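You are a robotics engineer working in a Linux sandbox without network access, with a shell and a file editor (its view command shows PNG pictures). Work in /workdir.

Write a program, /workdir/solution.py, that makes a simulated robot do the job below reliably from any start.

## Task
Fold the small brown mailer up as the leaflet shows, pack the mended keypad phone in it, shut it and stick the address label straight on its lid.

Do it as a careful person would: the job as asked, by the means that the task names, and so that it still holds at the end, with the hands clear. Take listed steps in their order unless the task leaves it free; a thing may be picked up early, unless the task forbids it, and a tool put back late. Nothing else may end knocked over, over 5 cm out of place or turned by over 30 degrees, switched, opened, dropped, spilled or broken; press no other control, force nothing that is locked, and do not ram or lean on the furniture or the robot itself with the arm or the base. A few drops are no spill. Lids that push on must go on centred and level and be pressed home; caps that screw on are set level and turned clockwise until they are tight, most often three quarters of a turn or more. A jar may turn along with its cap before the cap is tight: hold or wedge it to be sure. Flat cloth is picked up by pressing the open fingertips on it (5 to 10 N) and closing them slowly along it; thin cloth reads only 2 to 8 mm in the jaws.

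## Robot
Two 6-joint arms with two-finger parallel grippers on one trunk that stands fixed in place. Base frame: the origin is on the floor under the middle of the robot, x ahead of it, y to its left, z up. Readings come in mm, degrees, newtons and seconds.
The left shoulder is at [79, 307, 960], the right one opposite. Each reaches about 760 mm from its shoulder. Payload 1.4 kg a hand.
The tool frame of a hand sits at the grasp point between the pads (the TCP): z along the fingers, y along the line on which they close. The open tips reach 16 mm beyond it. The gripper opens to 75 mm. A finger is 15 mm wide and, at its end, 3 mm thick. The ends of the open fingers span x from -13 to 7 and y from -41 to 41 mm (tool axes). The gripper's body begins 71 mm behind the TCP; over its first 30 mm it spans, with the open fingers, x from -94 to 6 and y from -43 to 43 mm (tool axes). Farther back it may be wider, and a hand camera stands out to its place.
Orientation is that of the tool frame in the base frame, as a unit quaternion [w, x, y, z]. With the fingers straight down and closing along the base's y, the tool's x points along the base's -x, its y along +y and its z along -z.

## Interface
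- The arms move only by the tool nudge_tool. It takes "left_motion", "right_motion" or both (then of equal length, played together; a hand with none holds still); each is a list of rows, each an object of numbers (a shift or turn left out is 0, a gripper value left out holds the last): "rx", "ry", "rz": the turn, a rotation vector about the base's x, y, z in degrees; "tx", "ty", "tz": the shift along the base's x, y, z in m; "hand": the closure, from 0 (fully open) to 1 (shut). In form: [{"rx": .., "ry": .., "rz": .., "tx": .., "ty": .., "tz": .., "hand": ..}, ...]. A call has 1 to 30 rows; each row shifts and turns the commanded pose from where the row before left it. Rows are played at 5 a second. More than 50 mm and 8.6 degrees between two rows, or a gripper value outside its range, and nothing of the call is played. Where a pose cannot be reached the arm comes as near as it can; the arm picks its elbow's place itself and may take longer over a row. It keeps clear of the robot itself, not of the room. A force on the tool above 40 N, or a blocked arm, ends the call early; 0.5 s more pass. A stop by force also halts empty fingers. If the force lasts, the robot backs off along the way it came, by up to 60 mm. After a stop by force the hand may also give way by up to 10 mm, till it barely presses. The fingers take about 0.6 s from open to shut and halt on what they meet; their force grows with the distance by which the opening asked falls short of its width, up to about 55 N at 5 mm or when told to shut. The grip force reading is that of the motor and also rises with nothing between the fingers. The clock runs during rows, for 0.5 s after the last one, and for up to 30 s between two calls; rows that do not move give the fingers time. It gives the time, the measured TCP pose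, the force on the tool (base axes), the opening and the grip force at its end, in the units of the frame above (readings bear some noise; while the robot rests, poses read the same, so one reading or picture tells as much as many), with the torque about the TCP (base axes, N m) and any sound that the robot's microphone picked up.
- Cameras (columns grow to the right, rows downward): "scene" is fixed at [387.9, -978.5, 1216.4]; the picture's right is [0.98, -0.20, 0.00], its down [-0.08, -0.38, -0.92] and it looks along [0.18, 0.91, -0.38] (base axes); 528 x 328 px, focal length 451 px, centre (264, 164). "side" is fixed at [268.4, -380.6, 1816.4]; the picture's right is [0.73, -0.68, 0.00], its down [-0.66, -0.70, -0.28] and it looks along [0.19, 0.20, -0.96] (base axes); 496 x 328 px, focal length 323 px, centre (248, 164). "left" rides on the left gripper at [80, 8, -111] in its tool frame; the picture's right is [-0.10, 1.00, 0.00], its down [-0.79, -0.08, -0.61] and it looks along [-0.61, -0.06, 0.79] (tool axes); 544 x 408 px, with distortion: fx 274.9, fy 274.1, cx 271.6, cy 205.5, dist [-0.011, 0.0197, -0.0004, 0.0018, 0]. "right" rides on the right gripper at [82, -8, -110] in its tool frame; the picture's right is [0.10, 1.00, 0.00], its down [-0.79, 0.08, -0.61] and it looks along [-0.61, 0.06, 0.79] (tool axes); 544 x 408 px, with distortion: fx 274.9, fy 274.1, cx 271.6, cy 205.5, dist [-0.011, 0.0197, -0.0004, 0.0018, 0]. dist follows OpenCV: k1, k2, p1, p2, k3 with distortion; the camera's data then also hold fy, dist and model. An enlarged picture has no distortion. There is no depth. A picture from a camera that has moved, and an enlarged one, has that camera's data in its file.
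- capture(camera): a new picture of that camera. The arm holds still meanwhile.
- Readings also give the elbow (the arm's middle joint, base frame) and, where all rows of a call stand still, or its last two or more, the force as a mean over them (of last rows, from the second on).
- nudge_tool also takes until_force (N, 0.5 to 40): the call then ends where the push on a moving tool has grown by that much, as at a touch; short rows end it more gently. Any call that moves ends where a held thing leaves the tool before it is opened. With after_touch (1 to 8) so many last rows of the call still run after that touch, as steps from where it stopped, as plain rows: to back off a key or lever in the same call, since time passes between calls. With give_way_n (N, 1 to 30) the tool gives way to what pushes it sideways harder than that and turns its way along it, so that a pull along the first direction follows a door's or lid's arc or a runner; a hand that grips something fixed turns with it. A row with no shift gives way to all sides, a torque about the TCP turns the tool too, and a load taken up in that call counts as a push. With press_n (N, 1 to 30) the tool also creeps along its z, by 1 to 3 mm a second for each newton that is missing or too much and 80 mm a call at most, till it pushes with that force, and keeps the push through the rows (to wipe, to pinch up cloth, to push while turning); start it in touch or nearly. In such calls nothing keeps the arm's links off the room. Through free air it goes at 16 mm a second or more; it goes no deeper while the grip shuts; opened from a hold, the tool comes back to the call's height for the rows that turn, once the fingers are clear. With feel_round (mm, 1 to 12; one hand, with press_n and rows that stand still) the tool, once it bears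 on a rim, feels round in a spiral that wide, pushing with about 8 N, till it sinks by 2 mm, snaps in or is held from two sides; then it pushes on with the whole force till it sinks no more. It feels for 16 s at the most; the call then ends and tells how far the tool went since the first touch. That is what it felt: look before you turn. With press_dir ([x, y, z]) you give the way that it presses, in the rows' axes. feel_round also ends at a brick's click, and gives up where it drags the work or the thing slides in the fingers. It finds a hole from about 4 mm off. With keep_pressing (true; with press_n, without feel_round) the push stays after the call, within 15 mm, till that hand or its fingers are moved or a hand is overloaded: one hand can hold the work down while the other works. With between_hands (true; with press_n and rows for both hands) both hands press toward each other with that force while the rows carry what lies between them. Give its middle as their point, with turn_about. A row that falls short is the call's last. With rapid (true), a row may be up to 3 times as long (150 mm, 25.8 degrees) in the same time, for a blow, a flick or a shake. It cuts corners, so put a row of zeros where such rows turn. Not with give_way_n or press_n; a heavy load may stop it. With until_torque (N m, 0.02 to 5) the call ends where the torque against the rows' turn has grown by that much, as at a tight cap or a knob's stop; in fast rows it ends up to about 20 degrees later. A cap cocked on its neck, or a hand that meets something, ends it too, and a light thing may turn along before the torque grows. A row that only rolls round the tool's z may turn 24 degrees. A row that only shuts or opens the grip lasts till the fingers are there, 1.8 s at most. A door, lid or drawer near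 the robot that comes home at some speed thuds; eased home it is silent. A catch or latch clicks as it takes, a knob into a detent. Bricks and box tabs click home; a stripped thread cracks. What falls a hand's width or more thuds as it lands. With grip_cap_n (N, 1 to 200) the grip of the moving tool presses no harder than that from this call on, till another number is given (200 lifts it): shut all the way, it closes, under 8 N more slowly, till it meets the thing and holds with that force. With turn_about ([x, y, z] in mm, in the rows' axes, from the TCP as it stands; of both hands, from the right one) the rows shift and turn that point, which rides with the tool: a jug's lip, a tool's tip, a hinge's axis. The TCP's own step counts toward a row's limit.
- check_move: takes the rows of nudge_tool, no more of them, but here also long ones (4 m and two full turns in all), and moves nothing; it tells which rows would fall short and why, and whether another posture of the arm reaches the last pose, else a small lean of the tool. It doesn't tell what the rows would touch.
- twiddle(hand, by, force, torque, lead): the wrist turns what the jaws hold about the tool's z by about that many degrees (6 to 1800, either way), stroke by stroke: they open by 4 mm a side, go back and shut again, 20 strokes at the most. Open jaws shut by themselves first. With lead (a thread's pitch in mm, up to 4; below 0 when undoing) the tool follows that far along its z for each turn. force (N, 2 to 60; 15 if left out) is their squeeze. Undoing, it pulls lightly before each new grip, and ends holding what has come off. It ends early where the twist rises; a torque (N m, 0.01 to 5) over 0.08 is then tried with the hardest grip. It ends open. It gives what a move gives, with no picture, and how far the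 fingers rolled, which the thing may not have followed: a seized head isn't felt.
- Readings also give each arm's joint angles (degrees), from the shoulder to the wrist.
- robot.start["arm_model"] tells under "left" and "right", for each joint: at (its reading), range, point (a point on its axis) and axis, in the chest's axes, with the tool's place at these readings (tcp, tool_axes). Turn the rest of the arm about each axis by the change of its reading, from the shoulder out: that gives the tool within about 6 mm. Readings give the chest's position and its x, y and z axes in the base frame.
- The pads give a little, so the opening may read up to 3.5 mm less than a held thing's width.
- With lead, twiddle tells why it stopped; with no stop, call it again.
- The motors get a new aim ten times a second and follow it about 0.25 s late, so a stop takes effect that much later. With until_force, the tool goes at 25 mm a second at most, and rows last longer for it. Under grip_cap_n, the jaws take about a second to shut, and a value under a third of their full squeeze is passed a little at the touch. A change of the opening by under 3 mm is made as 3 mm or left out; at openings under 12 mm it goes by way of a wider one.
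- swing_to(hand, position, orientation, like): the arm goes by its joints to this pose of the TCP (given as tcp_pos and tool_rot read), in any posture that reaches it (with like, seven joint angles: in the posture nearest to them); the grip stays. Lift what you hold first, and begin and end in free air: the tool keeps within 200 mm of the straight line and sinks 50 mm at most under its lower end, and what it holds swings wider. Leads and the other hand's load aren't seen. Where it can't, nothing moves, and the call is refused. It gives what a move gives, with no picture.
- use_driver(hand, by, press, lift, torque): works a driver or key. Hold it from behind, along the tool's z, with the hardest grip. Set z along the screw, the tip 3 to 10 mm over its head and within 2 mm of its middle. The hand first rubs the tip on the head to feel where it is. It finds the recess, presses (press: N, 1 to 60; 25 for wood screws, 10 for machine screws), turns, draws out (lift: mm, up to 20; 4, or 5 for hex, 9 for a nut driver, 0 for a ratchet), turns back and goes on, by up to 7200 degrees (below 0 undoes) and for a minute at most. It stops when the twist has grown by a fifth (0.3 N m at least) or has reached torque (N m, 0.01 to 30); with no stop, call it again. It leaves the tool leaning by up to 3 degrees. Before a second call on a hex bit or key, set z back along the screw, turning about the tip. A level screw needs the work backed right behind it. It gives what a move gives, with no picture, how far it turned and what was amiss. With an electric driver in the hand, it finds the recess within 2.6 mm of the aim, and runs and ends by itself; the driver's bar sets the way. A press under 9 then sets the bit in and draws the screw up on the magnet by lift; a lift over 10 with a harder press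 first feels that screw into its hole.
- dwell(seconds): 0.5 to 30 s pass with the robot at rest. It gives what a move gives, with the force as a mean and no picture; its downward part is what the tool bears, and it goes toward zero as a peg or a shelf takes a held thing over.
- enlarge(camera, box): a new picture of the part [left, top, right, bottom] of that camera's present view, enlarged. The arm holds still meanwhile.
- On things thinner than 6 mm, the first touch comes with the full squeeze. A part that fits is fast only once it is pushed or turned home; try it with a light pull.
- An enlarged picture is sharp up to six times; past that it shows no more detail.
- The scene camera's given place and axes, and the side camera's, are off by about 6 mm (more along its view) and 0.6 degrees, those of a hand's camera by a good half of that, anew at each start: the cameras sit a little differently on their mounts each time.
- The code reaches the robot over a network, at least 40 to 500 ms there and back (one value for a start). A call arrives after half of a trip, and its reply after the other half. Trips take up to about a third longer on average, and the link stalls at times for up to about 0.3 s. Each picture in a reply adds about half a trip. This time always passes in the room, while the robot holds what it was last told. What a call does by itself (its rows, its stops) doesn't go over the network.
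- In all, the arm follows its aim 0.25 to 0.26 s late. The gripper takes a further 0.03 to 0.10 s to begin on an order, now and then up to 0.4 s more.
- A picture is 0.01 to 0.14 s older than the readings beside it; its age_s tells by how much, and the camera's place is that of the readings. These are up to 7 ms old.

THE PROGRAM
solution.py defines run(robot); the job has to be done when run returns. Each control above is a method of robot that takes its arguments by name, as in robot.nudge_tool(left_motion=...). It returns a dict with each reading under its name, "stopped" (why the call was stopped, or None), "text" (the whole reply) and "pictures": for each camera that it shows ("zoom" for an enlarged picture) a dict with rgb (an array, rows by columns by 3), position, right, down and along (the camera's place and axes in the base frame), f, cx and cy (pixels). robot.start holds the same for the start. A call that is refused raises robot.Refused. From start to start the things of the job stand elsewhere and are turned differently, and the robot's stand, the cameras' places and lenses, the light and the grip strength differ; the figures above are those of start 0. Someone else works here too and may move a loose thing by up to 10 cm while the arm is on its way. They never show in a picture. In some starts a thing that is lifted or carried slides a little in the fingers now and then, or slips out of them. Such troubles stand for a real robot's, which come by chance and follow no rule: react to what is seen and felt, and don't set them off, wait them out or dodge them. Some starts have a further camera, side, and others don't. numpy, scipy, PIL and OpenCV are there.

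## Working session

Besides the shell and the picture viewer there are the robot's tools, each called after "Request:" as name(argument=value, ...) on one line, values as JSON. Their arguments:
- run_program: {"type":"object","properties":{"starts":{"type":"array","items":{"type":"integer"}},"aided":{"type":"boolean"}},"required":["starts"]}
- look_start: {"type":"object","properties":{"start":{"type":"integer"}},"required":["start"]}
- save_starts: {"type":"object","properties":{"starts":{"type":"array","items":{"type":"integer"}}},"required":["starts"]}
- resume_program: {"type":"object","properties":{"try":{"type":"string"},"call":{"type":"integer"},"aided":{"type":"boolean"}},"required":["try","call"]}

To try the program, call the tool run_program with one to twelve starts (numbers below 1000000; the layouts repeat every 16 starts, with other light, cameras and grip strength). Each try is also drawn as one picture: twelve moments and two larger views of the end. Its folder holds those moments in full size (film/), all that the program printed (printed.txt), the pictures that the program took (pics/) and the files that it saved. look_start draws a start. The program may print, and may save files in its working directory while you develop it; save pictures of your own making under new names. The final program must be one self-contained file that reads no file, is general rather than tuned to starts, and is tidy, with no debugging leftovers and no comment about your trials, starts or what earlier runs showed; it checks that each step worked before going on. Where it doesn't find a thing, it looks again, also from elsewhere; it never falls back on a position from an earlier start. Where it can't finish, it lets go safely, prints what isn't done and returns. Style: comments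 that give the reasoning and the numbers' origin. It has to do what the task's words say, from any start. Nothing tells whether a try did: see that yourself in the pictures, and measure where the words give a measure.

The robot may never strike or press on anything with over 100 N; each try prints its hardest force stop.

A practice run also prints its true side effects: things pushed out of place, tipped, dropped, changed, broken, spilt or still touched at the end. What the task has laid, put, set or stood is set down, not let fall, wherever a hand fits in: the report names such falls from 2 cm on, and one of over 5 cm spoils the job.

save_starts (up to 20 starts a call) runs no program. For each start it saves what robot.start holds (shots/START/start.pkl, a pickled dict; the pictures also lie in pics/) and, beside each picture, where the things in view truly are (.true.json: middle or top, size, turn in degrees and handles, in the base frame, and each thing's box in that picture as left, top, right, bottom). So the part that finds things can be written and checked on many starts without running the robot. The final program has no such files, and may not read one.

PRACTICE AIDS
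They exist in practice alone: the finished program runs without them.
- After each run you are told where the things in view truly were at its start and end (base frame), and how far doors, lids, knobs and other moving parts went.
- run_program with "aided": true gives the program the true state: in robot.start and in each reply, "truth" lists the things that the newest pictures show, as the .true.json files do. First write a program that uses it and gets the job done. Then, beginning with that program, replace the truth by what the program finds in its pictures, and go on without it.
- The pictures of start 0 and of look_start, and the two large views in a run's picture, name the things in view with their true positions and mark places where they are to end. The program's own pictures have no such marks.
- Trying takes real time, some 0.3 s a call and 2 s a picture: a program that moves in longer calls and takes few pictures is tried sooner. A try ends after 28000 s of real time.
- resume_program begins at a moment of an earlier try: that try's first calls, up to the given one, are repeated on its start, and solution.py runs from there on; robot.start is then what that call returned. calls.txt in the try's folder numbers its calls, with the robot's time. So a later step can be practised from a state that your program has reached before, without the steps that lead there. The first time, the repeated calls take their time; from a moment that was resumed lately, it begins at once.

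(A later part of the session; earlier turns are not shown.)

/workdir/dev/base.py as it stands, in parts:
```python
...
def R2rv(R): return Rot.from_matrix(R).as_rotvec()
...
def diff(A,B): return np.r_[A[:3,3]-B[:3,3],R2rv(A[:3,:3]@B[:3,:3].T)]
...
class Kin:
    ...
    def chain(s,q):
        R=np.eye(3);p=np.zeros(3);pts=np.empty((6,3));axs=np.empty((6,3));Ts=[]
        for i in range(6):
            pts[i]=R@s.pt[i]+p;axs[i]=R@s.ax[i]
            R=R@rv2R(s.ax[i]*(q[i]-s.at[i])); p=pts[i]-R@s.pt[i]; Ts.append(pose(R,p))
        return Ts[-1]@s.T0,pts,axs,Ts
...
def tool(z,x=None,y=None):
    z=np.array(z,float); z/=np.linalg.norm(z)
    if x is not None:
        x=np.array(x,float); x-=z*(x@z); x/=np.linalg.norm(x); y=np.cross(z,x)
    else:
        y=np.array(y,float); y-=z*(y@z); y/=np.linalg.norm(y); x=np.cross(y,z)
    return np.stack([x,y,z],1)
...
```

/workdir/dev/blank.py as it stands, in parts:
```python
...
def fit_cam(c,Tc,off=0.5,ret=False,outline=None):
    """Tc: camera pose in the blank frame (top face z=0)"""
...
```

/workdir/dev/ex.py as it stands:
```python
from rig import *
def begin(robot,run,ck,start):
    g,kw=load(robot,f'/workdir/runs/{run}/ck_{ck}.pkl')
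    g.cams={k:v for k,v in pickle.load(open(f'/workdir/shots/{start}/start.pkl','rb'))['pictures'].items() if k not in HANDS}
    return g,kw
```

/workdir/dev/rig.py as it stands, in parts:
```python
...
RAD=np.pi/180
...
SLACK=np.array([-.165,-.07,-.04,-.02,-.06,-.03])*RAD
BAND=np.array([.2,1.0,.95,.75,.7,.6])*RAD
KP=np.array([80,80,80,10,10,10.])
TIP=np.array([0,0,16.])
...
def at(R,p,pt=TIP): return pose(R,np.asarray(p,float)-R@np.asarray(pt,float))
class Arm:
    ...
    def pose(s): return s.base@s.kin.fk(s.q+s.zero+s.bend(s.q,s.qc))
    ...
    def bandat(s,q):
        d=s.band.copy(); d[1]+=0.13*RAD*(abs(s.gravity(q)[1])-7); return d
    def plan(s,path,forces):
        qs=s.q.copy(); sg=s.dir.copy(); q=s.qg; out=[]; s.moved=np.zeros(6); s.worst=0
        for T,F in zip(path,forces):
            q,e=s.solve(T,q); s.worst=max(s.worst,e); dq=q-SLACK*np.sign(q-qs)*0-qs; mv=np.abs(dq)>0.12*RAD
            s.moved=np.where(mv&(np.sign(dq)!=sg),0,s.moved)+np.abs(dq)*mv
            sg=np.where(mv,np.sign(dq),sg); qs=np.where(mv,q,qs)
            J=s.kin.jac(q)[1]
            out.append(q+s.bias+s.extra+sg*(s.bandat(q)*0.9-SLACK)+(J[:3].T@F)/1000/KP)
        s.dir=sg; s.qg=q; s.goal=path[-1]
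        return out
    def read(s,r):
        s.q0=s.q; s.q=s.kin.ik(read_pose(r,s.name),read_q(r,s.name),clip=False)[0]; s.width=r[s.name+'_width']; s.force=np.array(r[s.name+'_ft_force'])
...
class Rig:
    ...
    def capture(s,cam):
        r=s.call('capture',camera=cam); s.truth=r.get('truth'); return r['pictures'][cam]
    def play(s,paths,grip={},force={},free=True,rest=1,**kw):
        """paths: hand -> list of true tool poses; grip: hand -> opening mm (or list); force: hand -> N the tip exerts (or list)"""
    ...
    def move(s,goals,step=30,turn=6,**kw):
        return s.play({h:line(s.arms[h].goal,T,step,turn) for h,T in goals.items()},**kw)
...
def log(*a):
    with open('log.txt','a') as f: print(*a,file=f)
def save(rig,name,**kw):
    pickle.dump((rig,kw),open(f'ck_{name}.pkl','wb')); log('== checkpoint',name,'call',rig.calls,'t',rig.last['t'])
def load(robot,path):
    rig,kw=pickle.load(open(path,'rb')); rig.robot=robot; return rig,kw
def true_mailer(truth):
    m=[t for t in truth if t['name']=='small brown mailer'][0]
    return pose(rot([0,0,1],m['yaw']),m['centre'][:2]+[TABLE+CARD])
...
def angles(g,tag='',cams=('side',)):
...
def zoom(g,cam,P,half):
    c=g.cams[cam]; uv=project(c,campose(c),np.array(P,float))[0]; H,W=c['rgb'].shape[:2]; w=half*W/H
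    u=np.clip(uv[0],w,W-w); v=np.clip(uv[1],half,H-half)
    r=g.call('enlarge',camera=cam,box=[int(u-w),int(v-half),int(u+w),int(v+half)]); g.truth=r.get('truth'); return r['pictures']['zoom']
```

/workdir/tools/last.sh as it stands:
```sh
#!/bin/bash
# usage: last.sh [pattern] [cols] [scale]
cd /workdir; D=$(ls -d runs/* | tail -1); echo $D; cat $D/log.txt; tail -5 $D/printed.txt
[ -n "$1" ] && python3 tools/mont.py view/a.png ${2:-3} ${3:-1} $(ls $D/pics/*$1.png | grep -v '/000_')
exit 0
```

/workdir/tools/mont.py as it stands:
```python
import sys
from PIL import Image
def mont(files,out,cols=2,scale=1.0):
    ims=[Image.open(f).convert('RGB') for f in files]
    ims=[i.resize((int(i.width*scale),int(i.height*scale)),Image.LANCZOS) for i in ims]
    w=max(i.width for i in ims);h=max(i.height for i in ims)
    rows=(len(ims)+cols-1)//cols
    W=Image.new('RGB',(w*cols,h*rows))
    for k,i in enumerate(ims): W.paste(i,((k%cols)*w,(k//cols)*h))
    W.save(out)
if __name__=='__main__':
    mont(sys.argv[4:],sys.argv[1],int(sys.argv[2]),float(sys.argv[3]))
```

View /workdir/runs/007_start10/film.png

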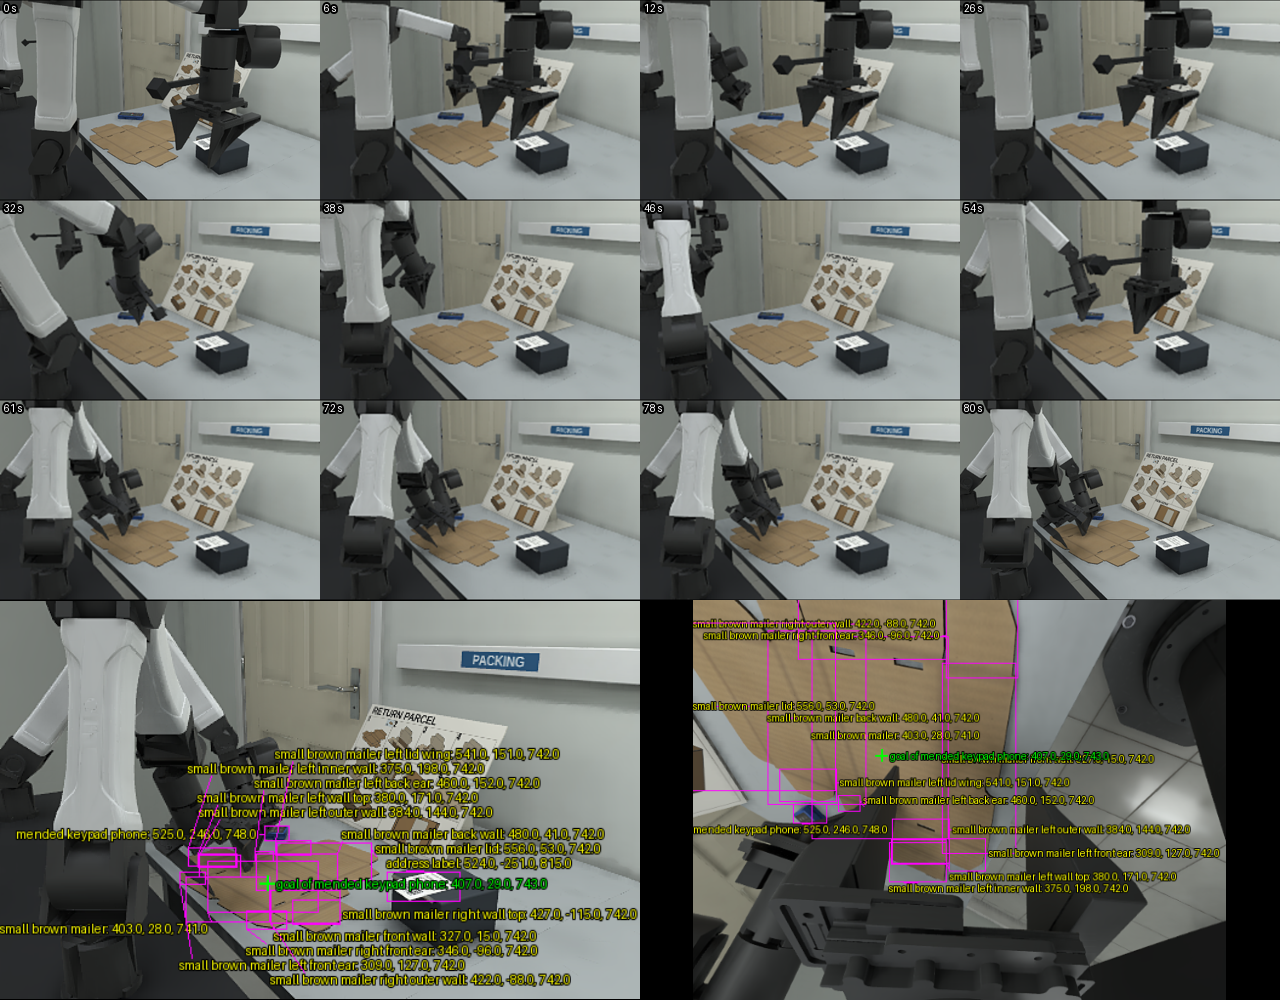

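```bash
cd /workdir; cat > solution.py <<'E'
import sys; sys.path.insert(0,'/workdir/dev')
from ex import *
def run(robot):
    g,kw=begin(robot,'006_start10','cal',10); M=kw['M']; Rm=M[:3,:3]
    def P(R,p,pt=TIP): return M@at(R,p,pt)
    def tip(h,pt=TIP): return app(inv(M)@g.arms[h].pose(),pt)
    RL=tool([0.55,-0.05,-1],x=[0,1,0])
    g.move({'left':P(RL,[-35,20,60])},grip={'left':0})
    g.move({'left':P(RL,[-35,20,2])},step=15)
    g.play({'left':[g.left.goal]*2},force={'left':[0,0,-14]},free=False); log('hold',tip('left'),g.left.force)
    RR=tool([-0.15,0.1,-1],y=[0,1,0])
    if RR[0,0]<0: RR=RR@np.diag([-1,-1,1])
    sg=-np.sign(RR[1,1]); F=np.array([0,sg*37.5,16]); X=40
    def show(tag):
        log(tag,tip('right',F),tip('right',F*[1,-1,1]),g.right.force,'L',tip('left'))
        zoom(g,'scene',app(M,[40,-90,20]),35); angles(g)
    g.move({'right':P(RR,[X,-115,60],F)},grip={'right':75})
    g.move({'right':P(RR,[X,-110,4],F)},step=12)
    g.move({'right':P(RR,[X,-110,-3],F)},step=4,free=False,force={'right':[0,0,-1]}); show('down')
    g.move({'right':P(RR,[X,-102,-3],F)},step=4,free=False,force={'right':Rm@[0,7,-2]}); show('edge')
    for th in (0,4,8,15,25,35):
        p=[X,-54-48*np.cos(th*RAD),-3+48*np.sin(th*RAD)]
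        g.move({'right':P(RR,p,F)},step=4,free=False,force={'right':Rm@[0,7*np.cos(th*RAD),-7*np.sin(th*RAD)]}); show(th)
    g.move({'right':P(RR,[X,-125,25],F)},step=10,free=False); show('off')
E
```

```text
(no output)
```

Request:
resume_program(try="006_start10", call=34, aided=true)

```text
start 10: the program ran to its end; ended at 81 s after 33 calls; force stops 0; side effects: post box left side is still touched; picture: runs/010_start10/film.png
truly, at the start (base frame, mm): small brown mailer middle [401.0, 29.0, 741.0], turned -82.0 degrees; mended keypad phone middle [525.0, 246.0, 748.0], turned -43.0 degrees; small brown mailer inside top [405.0, 29.0, 743.0], turned -82.0 degrees; address label middle [524.0, -251.0, 815.0], turned -97.0 degrees; small brown mailer left inner wall middle [376.0, 199.0, 741.0], turned to 0.0 degrees (shut 90.0, open 0.0); small brown mailer left wall top middle [380.0, 172.0, 741.0], turned to 0.0 degrees (shut 90.0, open 0.0); label feeder middle [562.0, -256.0, 777.0], turned -97.0 degrees; small brown mailer left front ear middle [309.0, 130.0, 741.0], turned to -0.0 degrees (shut 90.0, open 0.0); small brown mailer left outer wall middle [384.0, 145.0, 741.0], turned to 0.0 degrees (shut 90.0, open 0.0); small brown mailer right inner wall middle [425.0, -141.0, 741.0], turned to 0.0 degrees (shut 90.0, open 0.0); small brown mailer right front ear middle [341.0, -94.0, 741.0], turned to -0.0 degrees (shut 90.0, open 0.0); small brown mailer right wall top middle [421.0, -115.0, 741.0], turned to 0.0 degrees (shut 90.0, open 0.0); small brown mailer left back ear middle [461.0, 151.0, 741.0], turned to 0.0 degrees (shut 90.0, open 0.0)
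truly, at the end (base frame, mm): small brown mailer middle [410.0, 33.0, 741.0], turned -77.0 degrees; mended keypad phone middle [525.0, 246.0, 748.0], turned -43.0 degrees; small brown mailer inside top [414.0, 34.0, 743.0], turned -77.0 degrees; address label middle [524.0, -251.0, 815.0], turned -97.0 degrees; small brown mailer left outer wall middle [384.0, 147.0, 741.0], turned to -0.0 degrees (shut 90.0, open 0.0); small brown mailer left wall top middle [378.0, 174.0, 741.0], turned to 0.1 degrees (shut 90.0, open 0.0); small brown mailer left front ear middle [310.0, 126.0, 742.0], turned to 0.0 degrees (shut 90.0, open 0.0); small brown mailer front wall middle [335.0, 15.0, 742.0], turned to 0.1 degrees (shut 90.0, open 0.0); small brown mailer left inner wall middle [372.0, 200.0, 742.0], turned to 0.0 degrees (shut 90.0, open 0.0); small brown mailer right front ear middle [361.0, -95.0, 742.0], turned to -0.0 degrees (shut 90.0, open 0.0); small brown mailer left back ear middle [460.0, 160.0, 742.0], turned to 0.1 degrees (shut 90.0, open 0.0); small brown mailer right outer wall middle [437.0, -82.0, 742.0], turned to -0.0 degrees (shut 90.0, open 0.0); small brown mailer back wall middle [486.0, 50.0, 742.0], turned to 0.0 degrees (shut 90.0, open 0.0); small brown mailer right wall top middle [443.0, -108.0, 742.0], turned to -0.0 degrees (shut 90.0, open 0.0); small brown mailer right inner wall middle [449.0, -135.0, 742.0], turned to 0.0 degrees (shut 90.0, open 0.0); small brown mailer left lid wing middle [540.0, 164.0, 742.0], turned to 0.0 degrees (shut 90.0, open 0.0)
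truly, parts that move: small brown mailer left inner wall turns from 90 (shut) to 0 (open) degrees: 0 at the start, 0 to 0 on the way, 0 at the end; small brown mailer left wall top turns from 90 (shut) to 0 (open) degrees: 0 at the start, 0 to 0.1 on the way, 0.1 at the end; small brown mailer left front ear turns from 90 (shut) to 0 (open) degrees: -0 at the start, -0 to 0.1 on the way, 0 at the end; small brown mailer left outer wall turns from 90 (shut) to 0 (open) degrees: 0 at the start, 0 to 0 on the way, -0 at the end; small brown mailer right inner wall turns from 90 (shut) to 0 (open) degrees: 0 at the start, 0 to 0 on the way, 0 at the end; small brown mailer right front ear turns from 90 (shut) to 0 (open) degrees: -0 at the start, -0 to -0 on the way, -0 at the end; small brown mailer right wall top turns from 90 (shut) to 0 (open) degrees: 0 at the start, 0 to 0 on the way, -0 at the end; small brown mailer left back ear turns from 90 (shut) to 0 (open) degrees: 0 at the start, 0 to 0.1 on the way, 0.1 at the end
```

```bash
cd /workdir; tools/last.sh zoom 3 1
```

```text
runs/010_start10
  !! left short by 86
  !! left short by 86
  !! left short by 86
hold [-102.8  -23.6    0.9] [-0.8 -0.2  5.5]
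down [  40.3 -112.2   -1. ] [ 41.1 -37.5   5.9] [-0.9 -1.1  6.5] L [-102.9  -23.5    0.8]
   [ #43] ([401.0, 29.0, 741.0], -82.0, 0)  | seen 12
edge [ 26.3 -62.6   6.3] [27.2 10.3 23.8] [-4.1 -4.   1.2] L [-103.7  -22.4    0.8]
   [ #46] ([410.0, 33.0, 741.0], -77.0, 0)  | seen 12
0 [ 25.2 -61.4   7.1] [26.4 11.4 25. ] [-1.6 -1.5  1.8] L [-103.7  -22.4    0.8]
   [ #49] ([410.0, 33.0, 741.0], -77.0, 0)  | seen 12
4 [ 25.3 -61.4   7. ] [26.5 11.4 24.9] [-0.2 -0.6  0.1] L [-103.7  -22.4    0.8]
   [ #52] ([410.0, 33.0, 741.0], -77.0, 0)  | seen 12
8 [ 25.9 -62.1   8.4] [27.1 10.8 26.2] [ 1.5  1.5 -2. ] L [-103.7  -22.4    0.8]
   [ #55] ([410.0, 33.0, 741.0], -77.0, 0)  | seen 12
15 [ 23.  -59.1  14.7] [24.3 13.7 32.7] [-1.1 -0.2 -3. ] L [-103.7  -22.4    0.8]
   [ #58] ([410.0, 33.0, 741.0], -77.0, 0)  | seen 12
25 [ 27.1 -59.2  18.7] [28.  13.8 35.8] [ 0.   0.5 -3. ] L [-103.7  -22.4    0.8]
   [ #61] ([410.0, 33.0, 741.0], -77.0, 0)  | seen 12
35 [ 31.4 -59.7  22.4] [32.1 13.6 38.2] [-0.9  0.5 -3.4] L [-103.7  -22.4    0.8]
   [ #64] ([410.0, 33.0, 741.0], -77.0, 0)  | seen 12
off [  40.8 -123.6   23.5] [ 41.7 -49.   31. ] [ 4.6  4.3 -0.9] L [-103.7  -22.3    0.8]
   [ #67] ([410.0, 33.0, 741.0], -77.0, 0)  | seen 12
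```

View /workdir/view/a.png

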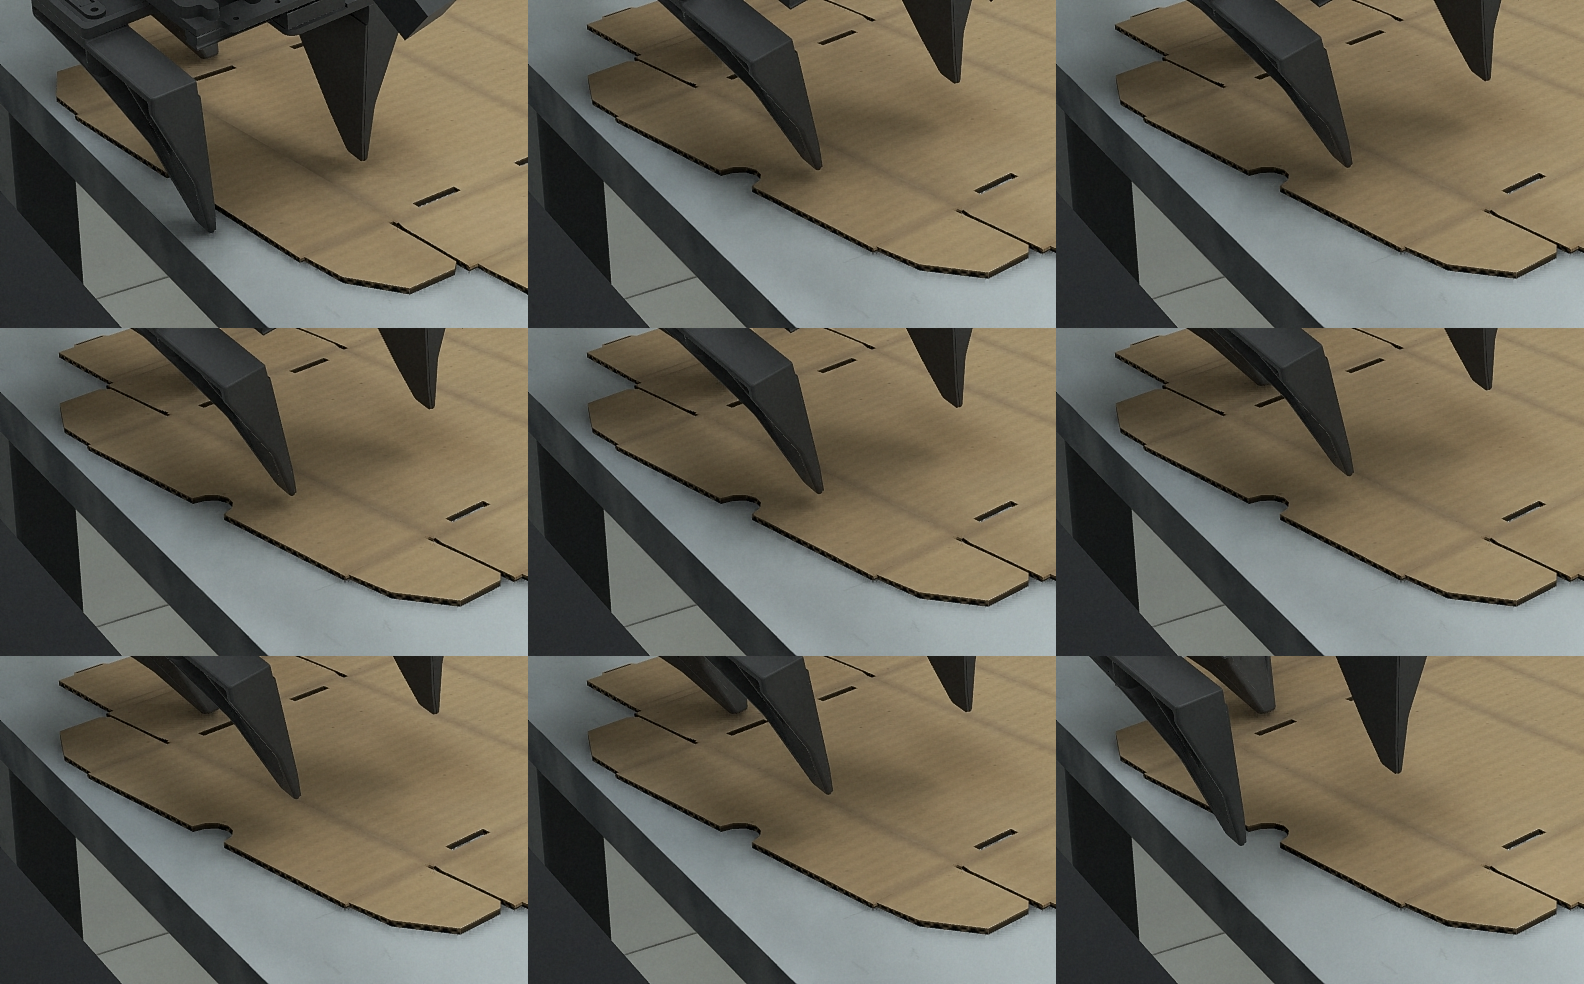

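```bash
cd /workdir; cat > /tmp/a.py <<'E'
import sys; sys.path.insert(0,'/workdir/dev')
from rig import *
st=pickle.load(open('shots/10/start.pkl','rb'))
for h in HANDS:
    a=Arm(h,st); T,pts,axs,Ts=a.kin.chain(a.q); print(h,np.degrees(a.q),np.degrees(a.kin.lim).tolist()); print(pts); print(app(inv(T),pts)); print(np.round(axs@T[:3,:3],2))
E
python3 /tmp/a.py; python3 - <<'E'
from PIL import Image
im=Image.open('/workdir/runs/007_start10/film/00_0s.png'); print(im.size)
ims=[Image.open('/workdir/runs/007_start10/film/'+n) for n in ('00_0s.png','04_32s.png','07_54s.png','11_80s.png')]
W,H=ims[0].size; o=Image.new('RGB',(2*W,2*H))
for k,i in enumerate(ims): o.paste(i,(k%2*W,k//2*H))
o.save('/workdir/view/a.png')
E
```

```text
left [-35.4   6.4 104.3  70.1  90.6 -35. ] [[-148.0, 173.0], [-88.0, 118.00000000000001], [2.0, 175.0], [-88.0, 88.0], [2.0, 178.0], [-118.00000000000001, 118.00000000000001]]
[[  60.   300.   919.1]
 [  76.3  311.6  960. ]
 [ 100.3  328.7 1222.4]
 [ 304.3  473.7 1191.8]
 [ 335.6  496.  1117.2]
 [ 302.8  473.1 1082.5]]
[[ 197.2 -171.2   36.7]
 [ 181.6 -159.8   -4.4]
 [ 162.2 -142.8 -267.2]
 [ -43.5    0.6 -240.3]
 [ -76.3   22.6 -166.3]
 [ -44.    -0.  -131. ]]
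[[-0.  -0.   1. ]
 [ 0.6  0.8  0. ]
 [ 0.6  0.8  0. ]
 [ 0.6  0.8  0. ]
 [-0.8  0.6 -0. ]
 [ 0.   0.  -1. ]]
right [-31.9   6.9 103.6  70.6  90.2 -31.3] [[-148.0, 173.0], [-88.0, 118.00000000000001], [2.0, 175.0], [-88.0, 88.0], [2.0, 178.0], [-118.00000000000001, 118.00000000000001]]
[[  60.  -300.   919.1]
 [  77.  -310.5  960. ]
 [ 104.  -327.3 1222.1]
 [ 316.7 -459.5 1192.5]
 [ 349.1 -479.7 1117.9]
 [ 314.9 -458.6 1083.2]]
[[ 209.5  155.1   38.7]
 [ 193.1  145.    -2.6]
 [ 170.7  130.  -265.2]
 [ -43.8   -0.2 -240.3]
 [ -77.7  -20.5 -166.3]
 [ -44.     0.  -131. ]]
[[ 0.   0.  -1. ]
 [-0.5  0.8 -0. ]
 [-0.5  0.8 -0. ]
 [-0.5  0.8 -0. ]
 [ 0.8  0.5 -0. ]
 [ 0.  -0.   1. ]]
(640, 400)
```

View /workdir/view/a.png

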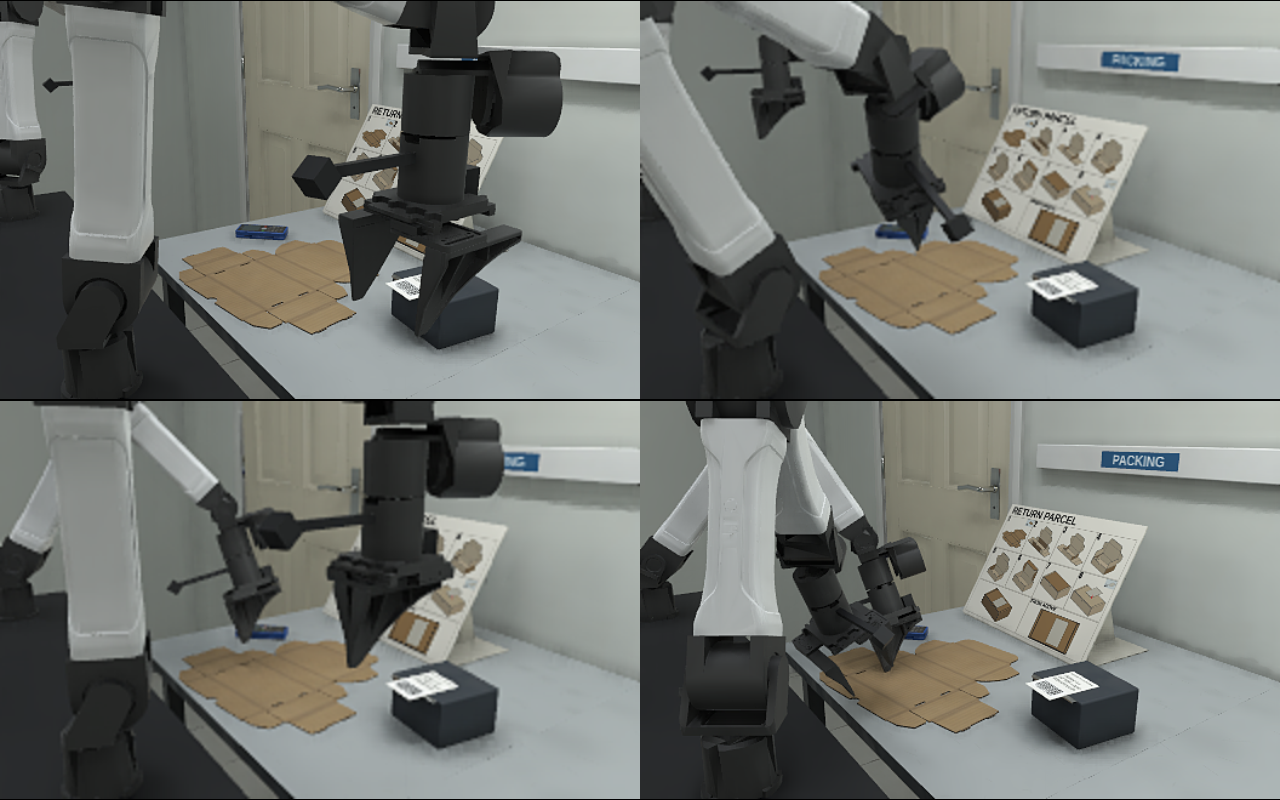

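```bash
cd /workdir; python3 - <<'E'
s=open('dev/rig.py').read()
s=s.replace("""            J=s.kin.jac(q)[1]
            out.append(q+s.bias+s.extra+sg*(s.bandat(q)*0.9-SLACK)+(J[:3].T@F)/1000/KP)""","""            J=s.kin.jac(q)[1]; r=T[:3,:3]@(F[3:] if len(F)>3 else TIP); F=F[:3]
            out.append(q+s.bias+s.extra+sg*(s.bandat(q)*0.9-SLACK)+(J.T@np.r_[F,np.cross(r,F)])/1000/KP)""")
s=s.replace("KP=np.array([80,80,80,10,10,10.])","KP=np.array([80,80,80,10,10,10.])")
open('dev/rig.py','w').write(s)
E
cat > dev/geo.py <<'E'
from rig import *
def hand_spheres(w=75):
    S=[]
    for sy in (-1,1):
        for z in (13,5,-5,-17,-30,-44,-60):
            th=3+(16-z)*0.2; x0=-13-max(0,4-z)*1.05 if z<10 else -5
            for x in np.linspace(6-th/2,x0+th/2,int(max(2,(6-x0)/max(th,8)+1))): S.append([x,sy*(w/2+th/2),z,th/2+1])
    for x in (-80,-56,-32,-8):
        for y in (-36,-12,12,36): S.append([x,y,-82,15])
    for z in (-110,-135,-160,-185): S.append([-44,0,z,31])
    for x in (0,20,40,60): S.append([x,0,-113,7])
    S.append([88,0,-120,24])
    return np.array(S)
def body(a,q,w):
    T,pts,axs,_=a.kin.chain(q); S=hand_spheres(w); out=[np.c_[app(T,S[:,:3]),S[:,3]]]
    c=app(T,[-44,0,-169]); d=pts[4]-c; d-=T[:3,2]*(d@T[:3,2]); d/=np.linalg.norm(d)
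    out.append([[*(c+d*50),33],[*(c+d*70),33],[*pts[3],42],[*((pts[3]+pts[4])/2),35]])
    out.append([[*(pts[3]+(pts[2]-pts[3])*t),40] for t in (.2,.4,.6,.8,1)])
    return np.vstack(out)
def gap(A,B): 
    D=np.linalg.norm(A[:,None,:3]-B[None,:,:3],axis=2)-A[:,None,3]-B[None,:,3]; i,j=np.unravel_index(D.argmin(),D.shape); return D[i,j],i,j
def reach(a,T):
    best=None
    for q0 in (np.radians([-35*a.side,20,100,60,90,0]),a.q):
        q,e=a.kin.ik(T,q0,iters=60)
        m=np.min(np.minimum(q-a.kin.lim[:,0],a.kin.lim[:,1]-q))/RAD-e
        if best is None or m>best[1]: best=(q,m)
        if e<1: break
    return best
class Dry:
    """stands in for the robot: reports reach and clearance only"""
    class Refused(Exception): pass
def dry(g):
    def call(name,**kw):
        g.calls+=1
        if name=='nudge_tool':
            for a in g.arms.values(): a.q=a.qg.copy(); a.width=75*(1-a.grip); a.force=np.zeros(3)
            d,i,j=gap(*[body(a,a.q,a.width) for a in g.arms.values()])
            m=[np.min(np.minimum(a.q-a.kin.lim[:,0],a.kin.lim[:,1]-a.q))/RAD for a in g.arms.values()]
            if d<25 or min(m)<6: log('  dry #%d gap %.0f (%d,%d) margins %.0f %.0f'%(g.calls,d,i,j,*m),g.left.q/RAD,g.right.q/RAD)
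        return dict(g.last,pictures={k:None for k in('left','right','side','scene','zoom')},truth=[],stopped=None)
    g.call=call
    for a in g.arms.values(): a.learn=lambda:0
E
cat > dev/ex.py <<'E'
from geo import *
import os
def begin(robot,run,ck,start):
    g,kw=load(robot,f'/workdir/runs/{run}/ck_{ck}.pkl')
    g.cams={k:v for k,v in pickle.load(open(f'/workdir/shots/{start}/start.pkl','rb'))['pictures'].items() if k not in HANDS}
    if robot is None: dry(g)
    return g,kw
E
cat > tools/dry.sh <<'E'
#!/bin/bash
mkdir -p /tmp/dry; cd /tmp/dry; rm -f log.txt; touch log.txt; python3 -c "
import sys; sys.path.insert(0,'/workdir'); import solution; solution.run(None)"; grep -E "${1:-!!|dry}" log.txt | head -${2:-30}
E
chmod +x tools/dry.sh
cat > /tmp/a.py <<'E'
import sys; sys.path.insert(0,'/workdir/dev')
from geo import *
st=pickle.load(open('shots/10/start.pkl','rb')); a=Arm('right',st)
M=pose(rot([0,0,1],-82),[401,29,743])
for flip in (1,-1):
  for lean in (-30,-15,0,15,30):
    o=[]
    for t in (3,-10,-20,-30):
        R=rot([1,0,0],t)@rot([0,1,0],lean)@tool([0,0,-1],x=[flip,0,0])
        o.append(reach(a,M@at(R,[40,-68,0]))[1])
    print(flip,lean,np.array(o))
E
python3 /tmp/a.py
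```

```text
1 -30 [ 10.5 -79.4 -79.2 -89.7]
1 -15 [ 32.   15.1 -13.6 -48.7]
1 0 [ 49.4  31.9  16.6 -18.9]
1 15 [64.7 46.2 31.1 14.1]
1 30 [56.5 57.2 44.3 28. ]
-1 -30 [ -72.2  -47.5  -46.2 -120.1]
-1 -15 [-41.5 -23.4  -8.8 -35.2]
-1 0 [-15.6  -3.1   2.2   5.5]
-1 15 [1.6 3.8 6.  8.6]
-1 30 [ 6.   7.3  8.8 10.8]
```

```bash
cd /workdir; cat > solution.py <<'E'
import sys; sys.path.insert(0,'/workdir/dev')
from ex import *
def run(robot):
    g,kw=begin(robot,'006_start10','cal',10); M=kw['M']; Rm=M[:3,:3]
    def P(R,p,pt=TIP): return M@at(R,p,pt)
    def tip(h,pt=TIP): return app(inv(M)@g.arms[h].pose(),pt)
    a=g.right;h='right'
    def RR(t): return rot([1,0,0],t)@rot([0,1,0],15)@tool([0,0,-1],x=[1,0,0])
    sg=np.sign(RR(0)[1,1])
    def inner(w): return np.array([0,sg*w/2,16])
    def show(tag):
        w=a.width; log(tag,'inner',tip(h,inner(w)),'outer',tip(h,inner(-w)),'w',w,a.force,g.last['right_grip_force'],R2rv((inv(M)@a.pose())[:3,:3]@RR(0).T)/RAD)
        zoom(g,'scene',app(M,[40,-80,20]),35); angles(g)
    def F(n,share=1): return {h:[0,0,-n,*inner(70*share)]}
    g.move({h:P(RR(2.5),[40,-31,50],inner(75))},grip={h:75})
    g.move({h:P(RR(2.5),[40,-31,5],inner(75))},step=12)
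    g.move({h:P(RR(2.5),[40,-31,0],inner(75))},step=4,free=False,force=F(12,.6)); show('down')
    g.play({h:[a.goal]*5},grip={h:0},free=False,force=F(12,.6),grip_cap_n=8); show('closed')
    w=a.width; p=tip(h,inner(w)); p[2]=0
    for t in (-3,-10,-20,-28):
        g.move({h:P(RR(t),p,inner(w+t*.1))},turn=3,free=False,force=F(14)); show('tilt %d'%t)
    g.play({h:[a.goal]*3},grip={h:75},free=False); show('open')
E
tools/dry.sh
```

```text
(no output)
```

Request:
resume_program(try="006_start10", call=34, aided=true)

```text
start 10: the program ran to its end; ended at 70 s after 23 calls; force stops 0; side effects: post box is still touched; picture: runs/011_start10/film.png
truly, at the start (base frame, mm): small brown mailer middle [401.0, 29.0, 741.0], turned -82.0 degrees; mended keypad phone middle [525.0, 246.0, 748.0], turned -43.0 degrees; small brown mailer inside top [405.0, 29.0, 743.0], turned -82.0 degrees; address label middle [524.0, -251.0, 815.0], turned -97.0 degrees; small brown mailer left inner wall middle [376.0, 199.0, 741.0], turned to 0.0 degrees (shut 90.0, open 0.0); small brown mailer left wall top middle [380.0, 172.0, 741.0], turned to 0.0 degrees (shut 90.0, open 0.0); label feeder middle [562.0, -256.0, 777.0], turned -97.0 degrees; small brown mailer left front ear middle [309.0, 130.0, 741.0], turned to -0.0 degrees (shut 90.0, open 0.0); small brown mailer left outer wall middle [384.0, 145.0, 741.0], turned to 0.0 degrees (shut 90.0, open 0.0); small brown mailer right inner wall middle [425.0, -141.0, 741.0], turned to 0.0 degrees (shut 90.0, open 0.0); small brown mailer right front ear middle [341.0, -94.0, 741.0], turned to -0.0 degrees (shut 90.0, open 0.0); small brown mailer right wall top middle [421.0, -115.0, 741.0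], turned to 0.0 degrees (shut 90.0, open 0.0); small brown mailer left back ear middle [461.0, 151.0, 741.0], turned to 0.0 degrees (shut 90.0, open 0.0)
truly, at the end (base frame, mm): small brown mailer middle [394.0, 30.0, 742.0], turned -83.0 degrees; mended keypad phone middle [525.0, 246.0, 748.0], turned -43.0 degrees; small brown mailer inside top [398.0, 31.0, 743.0], turned -83.0 degrees; address label middle [524.0, -251.0, 815.0], turned -97.0 degrees; small brown mailer front wall middle [317.0, 21.0, 742.0], turned to 0.1 degrees (shut 90.0, open 0.0); small brown mailer right front ear middle [332.0, -92.0, 742.0], turned to 0.0 degrees (shut 90.0, open 0.0); small brown mailer right outer wall middle [408.0, -86.0, 742.0], turned to 0.0 degrees (shut 90.0, open 0.0); small brown mailer right wall top middle [412.0, -114.0, 742.0], turned to -0.0 degrees (shut 90.0, open 0.0); small brown mailer right inner wall middle [415.0, -140.0, 742.0], turned to -0.0 degrees (shut 90.0, open 0.0); small brown mailer back wall middle [471.0, 40.0, 741.0], turned to -0.0 degrees (shut 90.0, open 0.0); small brown mailer right back ear middle [484.0, -73.0, 742.0], turned to 0.0 degrees (shut 90.0, open 0.0); small brown mailer left front ear middle [304.0, 133.0, 742.0], turned to 0.0 degrees (shut 90.0, open 0.0); small brown mailer left outer wall middle [379.0, 147.0, 742.0], turned to 0.0 degrees (shut 90.0, open 0.0); small brown mailer left wall top middle [376.0, 174.0, 742.0], turned to -0.0 degrees (shut 90.0, open 0.0); small brown mailer left back ear middle [456.0, 152.0, 742.0], turned to 0.0 degrees (shut 90.0, open 0.0); small brown mailer lid middle [547.0, 49.0, 742.0], turned to 0.0 degrees (shut 90.0, open 0.0)
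truly, parts that move: small brown mailer left inner wall turns from 90 (shut) to 0 (open) degrees: 0 at the start, 0 to 0 on the way, -0 at the end; small brown mailer left wall top turns from 90 (shut) to 0 (open) degrees: 0 at the start, 0 to 0 on the way, -0 at the end; small brown mailer left front ear turns from 90 (shut) to 0 (open) degrees: -0 at the start, -0 to -0 on the way, 0 at the end; small brown mailer left outer wall turns from 90 (shut) to 0 (open) degrees: 0 at the start, 0 to 0 on the way, 0 at the end; small brown mailer right inner wall turns from 90 (shut) to 0 (open) degrees: 0 at the start, 0 to 0 on the way, -0 at the end; small brown mailer right front ear turns from 90 (shut) to 0 (open) degrees: -0 at the start, -0 to -0 on the way, 0 at the end; small brown mailer right wall top turns from 90 (shut) to 0 (open) degrees: 0 at the start, 0 to 0 on the way, -0 at the end; small brown mailer left back ear turns from 90 (shut) to 0 (open) degrees: 0 at the start, 0 to 0 on the way, 0 at the end
```

```bash
cd /workdir; tools/last.sh zoom 4 0.75
```

```text
runs/011_start10
down inner [ 42.6 -33.7   0.6] outer [  42.5 -108.3   -1.9] w 74.7 [ 1.1  0.1 17.9] 0.1 [ 1.9 -0.6 -0.1]
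   [ #39] ([401.0, 29.0, 742.0], -82.0, 0)  | seen 12
closed inner [ 42.5 -39.    0.1] outer [  42.3 -105.3   -2. ] w 66.3 [-0.1  0.2 18.9] 7.6 [ 1.8 -0.7 -0.2]
   [ #42] ([398.0, 28.0, 741.0], -82.0, 0)  | seen 12
tilt -3 inner [ 43.3 -39.1   0.2] outer [  43.2 -105.1    3.1] w 66.1 [-3.8 -1.7 15.9] 6.0 [-2.5 -1.5 -0. ]
   [ #45] ([398.0, 28.0, 741.0], -82.0, 0) fwall=5 | seen 12
tilt -10 inner [ 43.5 -39.7   0.8] outer [ 43.8 -90.9   8.6] w 51.8 [-2.4 -1.4 14.2] 0.0 [-8.7 -1.   0.3]
   [ #48] ([397.0, 28.0, 741.0], -82.0, 0)  | seen 12
tilt -20 inner [ 41.5 -44.4   1.6] outer [ 41.7 -64.    7.4] w 20.4 [-2.7 -1.4 11.3] 0.0 [-16.6  -0.5   0.7]
   [ #51] ([393.0, 28.0, 741.0], -83.0, 0)  | seen 12
tilt -28 inner [ 41.7 -49.7   1.8] outer [ 41.7 -49.7   1.8] w 0.0 [-4.  -3.1 10.8] 5.7 [-23.5   0.2   1.1]
   [ #54] ([390.0, 28.0, 741.0], -83.0, 0)  | seen 12
open inner [ 38.9 -44.4   4.2] outer [  37.9 -108.6   42.1] w 74.5 [ 1.5  0.2 -0.3] 0.1 [-30.5   0.4  -0.9]
   [ #57] ([394.0, 30.0, 741.0], -83.0, 0)  | seen 12
```

View /workdir/view/a.png

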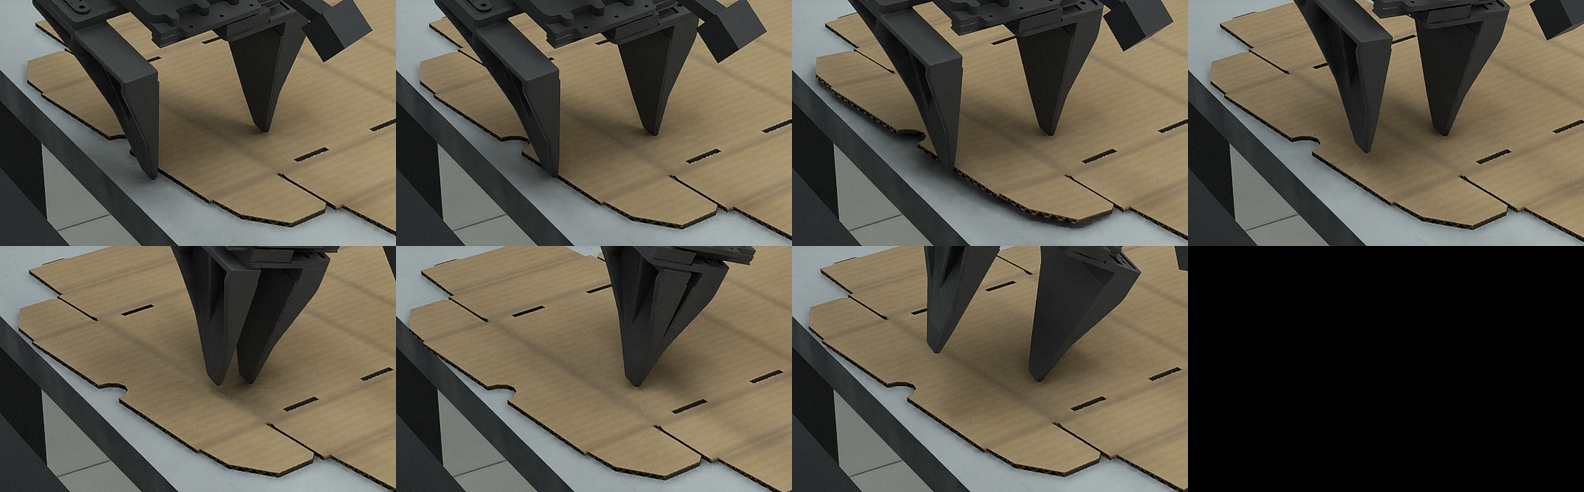

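```bash
cd /workdir; cat > solution.py <<'E'
import sys; sys.path.insert(0,'/workdir/dev')
from ex import *
def run(robot):
    g,kw=begin(robot,'006_start10','cal',10); M=kw['M']; Rm=M[:3,:3]
    def P(R,p,pt=TIP): return M@at(R,p,pt)
    def tip(h,pt=TIP): return app(inv(M)@g.arms[h].pose(),pt)
    RL=rot([0,1,0],-25)@tool([0,0,-1],x=[-1,0,0])
    g.move({'left':P(RL,[-20,40,60])},grip={'left':50})
    g.move({'left':P(RL,[-20,40,2])},step=15)
    FL={'left':[0,0,-8]}
    g.play({'left':[g.left.goal]*2},force=FL,free=False); log('hold',tip('left'),g.left.force)
    g.move({'left':P(RL,[-20,-20,2])},step=10,force=FL,free=False); log('drag',tip('left'),g.left.force)
    zoom(g,'scene',app(M,[0,-120,20]),60); angles(g)
    g.move({'left':P(RL,[-20,-20,40])},step=10,free=False)
    g.move({'left':P(RL,[-60,-60,200])})
    c=g.capture('left')
    if robot is not None:
        M=true_mailer(g.truth); Tc,med,n=fit_cam(c,inv(M)@g.left.pose()@g.left.mount); M2=g.left.pose()@g.left.mount@inv(Tc); log(med,n,pd(diff(M2,M)))
        M=pose(rot([0,0,1],np.degrees(np.arctan2(M2[1,0],M2[0,0]))),[*M2[:2,3],743])
    else: M=M@pose(None,[0,-55,0])
    Rm=M[:3,:3]
    g.move({'left':P(RL,[-55,0,60])},grip={'left':40})
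    g.move({'left':P(RL,[-55,0,2])},step=15)
    g.play({'left':[g.left.goal]*2},force=FL,free=False); log('hold',tip('left'),g.left.force)
    RR=rot([1,0,0],35)@rot([0,1,0],15)@tool([0,0,-1],x=[1,0,0])
    def show(tag):
        log(tag,tip('right'),g.right.force,'L',tip('left'))
        zoom(g,'scene',app(M,[40,-90,20]),40); angles(g)
    X=50
    g.move({'right':P(RR,[X,-125,60])},grip={'right':0})
    g.move({'right':P(RR,[X,-120,-18])},step=15); g.move({'right':P(RR,[X,-95,-14])},step=8); show('under')
    if robot: save(g,'under',M=M)
    def arc(th,r=36): return [X,-54-r*np.cos(th*RAD)-8*np.sin(th*RAD),r*np.sin(th*RAD)-8*np.cos(th*RAD)]
    for th in (20,45):
        g.play({'right':[P(RR,arc(t)) for t in np.arange(0,th+1,5)]},free=False); show(th)
        g.play({'right':[P(RR,arc(t)) for t in np.arange(th,-6,-5)]},free=False); show('back')
E
tools/dry.sh
```

```text
(no output)
```

Request:
resume_program(try="006_start10", call=34, aided=true)

```text
start 10: the program ran to its end; ended at 86 s after 29 calls; force stops 0; side effects: post box is still touched; picture: runs/012_start10/film.png
truly, at the start (base frame, mm): small brown mailer middle [401.0, 29.0, 741.0], turned -82.0 degrees; mended keypad phone middle [525.0, 246.0, 748.0], turned -43.0 degrees; small brown mailer inside top [405.0, 29.0, 743.0], turned -82.0 degrees; address label middle [524.0, -251.0, 815.0], turned -97.0 degrees; small brown mailer left inner wall middle [376.0, 199.0, 741.0], turned to 0.0 degrees (shut 90.0, open 0.0); small brown mailer left wall top middle [380.0, 172.0, 741.0], turned to 0.0 degrees (shut 90.0, open 0.0); label feeder middle [562.0, -256.0, 777.0], turned -97.0 degrees; small brown mailer left front ear middle [309.0, 130.0, 741.0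], turned to -0.0 degrees (shut 90.0, open 0.0); small brown mailer left outer wall middle [384.0, 145.0, 741.0], turned to 0.0 degrees (shut 90.0, open 0.0); small brown mailer right inner wall middle [425.0, -141.0, 741.0], turned to 0.0 degrees (shut 90.0, open 0.0); small brown mailer right front ear middle [341.0, -94.0, 741.0], turned to -0.0 degrees (shut 90.0, open 0.0); small brown mailer right wall top middle [421.0, -115.0, 741.0], turned to 0.0 degrees (shut 90.0, open 0.0); small brown mailer left back ear middle [461.0, 151.0, 741.0], turned to 0.0 degrees (shut 90.0, open 0.0)
truly, at the end (base frame, mm): small brown mailer middle [365.0, 22.0, 741.0], turned -80.0 degrees; mended keypad phone middle [525.0, 246.0, 748.0], turned -43.0 degrees; small brown mailer inside top [369.0, 23.0, 743.0], turned -80.0 degrees; address label middle [524.0, -251.0, 815.0], turned -97.0 degrees; small brown mailer left outer wall middle [344.0, 138.0, 742.0], turned to 0.0 degrees (shut 90.0, open 0.0); small brown mailer left wall top middle [339.0, 165.0, 742.0], turned to -0.0 degrees (shut 90.0, open 0.0); small brown mailer left back ear middle [421.0, 148.0, 742.0], turned to 0.0 degrees (shut 90.0, open 0.0); small brown mailer left front ear middle [270.0, 120.0, 742.0], turned to 0.0 degrees (shut 90.0, open 0.0); small brown mailer back wall middle [442.0, 36.0, 742.0], turned to 0.0 degrees (shut 90.0, open 0.0); small brown mailer front wall middle [289.0, 9.0, 742.0], turned to 0.0 degrees (shut 90.0, open 0.0); small brown mailer right front ear middle [310.0, -103.0, 742.0], turned to 0.0 degrees (shut 90.0, open 0.0); small brown mailer left inner wall middle [335.0, 191.0, 742.0], turned to -0.0 degrees (shut 90.0, open 0.0); small brown mailer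 right outer wall middle [386.0, -93.0, 742.0], turned to 0.0 degrees (shut 90.0, open 0.0); small brown mailer left lid wing middle [501.0, 148.0, 742.0], turned to 0.0 degrees (shut 90.0, open 0.0); small brown mailer lid middle [517.0, 50.0, 742.0], turned to -0.0 degrees (shut 90.0, open 0.0); small brown mailer right wall top middle [391.0, -120.0, 742.0], turned to -0.0 degrees (shut 90.0, open 0.0)
truly, parts that move: small brown mailer left inner wall turns from 90 (shut) to 0 (open) degrees: 0 at the start, 0 to 0 on the way, -0 at the end; small brown mailer left wall top turns from 90 (shut) to 0 (open) degrees: 0 at the start, 0 to 0 on the way, -0 at the end; small brown mailer left front ear turns from 90 (shut) to 0 (open) degrees: -0 at the start, -0 to -0 on the way, 0 at the end; small brown mailer left outer wall turns from 90 (shut) to 0 (open) degrees: 0 at the start, 0 to 0 on the way, 0 at the end; small brown mailer right inner wall turns from 90 (shut) to 0 (open) degrees: 0 at the start, 0 to 0 on the way, 0 at the end; small brown mailer right front ear turns from 90 (shut) to 0 (open) degrees: -0 at the start, -0 to -0 on the way, 0 at the end; small brown mailer right wall top turns from 90 (shut) to 0 (open) degrees: 0 at the start, 0 to 0 on the way, -0 at the end; small brown mailer left back ear turns from 90 (shut) to 0 (open) degrees: 0 at the start, 0 to 0 on the way, 0 at the end
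```

```bash
cd /workdir; tools/last.sh zoom 3 0.9
```

```text
runs/012_start10
hold [-22.1  38.3   2.1] [-3.8  4.  10.5]
drag [-22.6  -6.1   4.4] [ 6.1 -0.4  5.6]
   [ #40] ([367.0, 23.0, 741.0], -80.0, 0)  | seen 12
0.09037245789671777 169 [ 1.5 -1.1 -0.2 -0.1 -0.2  0.3]
hold [-54.3   0.9   1.9] [ 0.9  0.6 10.4]
under [  45.4 -122.6   55.2] [-1.3  0.   2.6] L [-54.3   1.    1.7]
   [ #51] ([365.0, 23.0, 741.0], -80.0, 0)  | seen 12
== checkpoint under call 51 t 74.4
20 [  51.3 -118.6   72.6] [ 1.5  1.  -2.8] L [-54.3   1.    1.7]
   [ #54] ([365.0, 23.0, 741.0], -80.0, 0)  | seen 12
back [  42.8 -109.7   61.4] [-1.5 -1.4  2.4] L [-54.2   0.8   1.7]
   [ #57] ([365.0, 23.0, 741.0], -80.0, 0)  | seen 12
45 [  45.9 -106.9   91.2] [-1.2 -0.6 -4.6] L [-54.2   0.8   1.7]
   [ #60] ([365.0, 23.0, 741.0], -80.0, 0)  | seen 12
back [  49.9 -110.1   60.5] [-1.5 -3.1  3. ] L [-54.2   0.8   1.7]
   [ #63] ([365.0, 22.0, 741.0], -80.0, 0)  | seen 12
```

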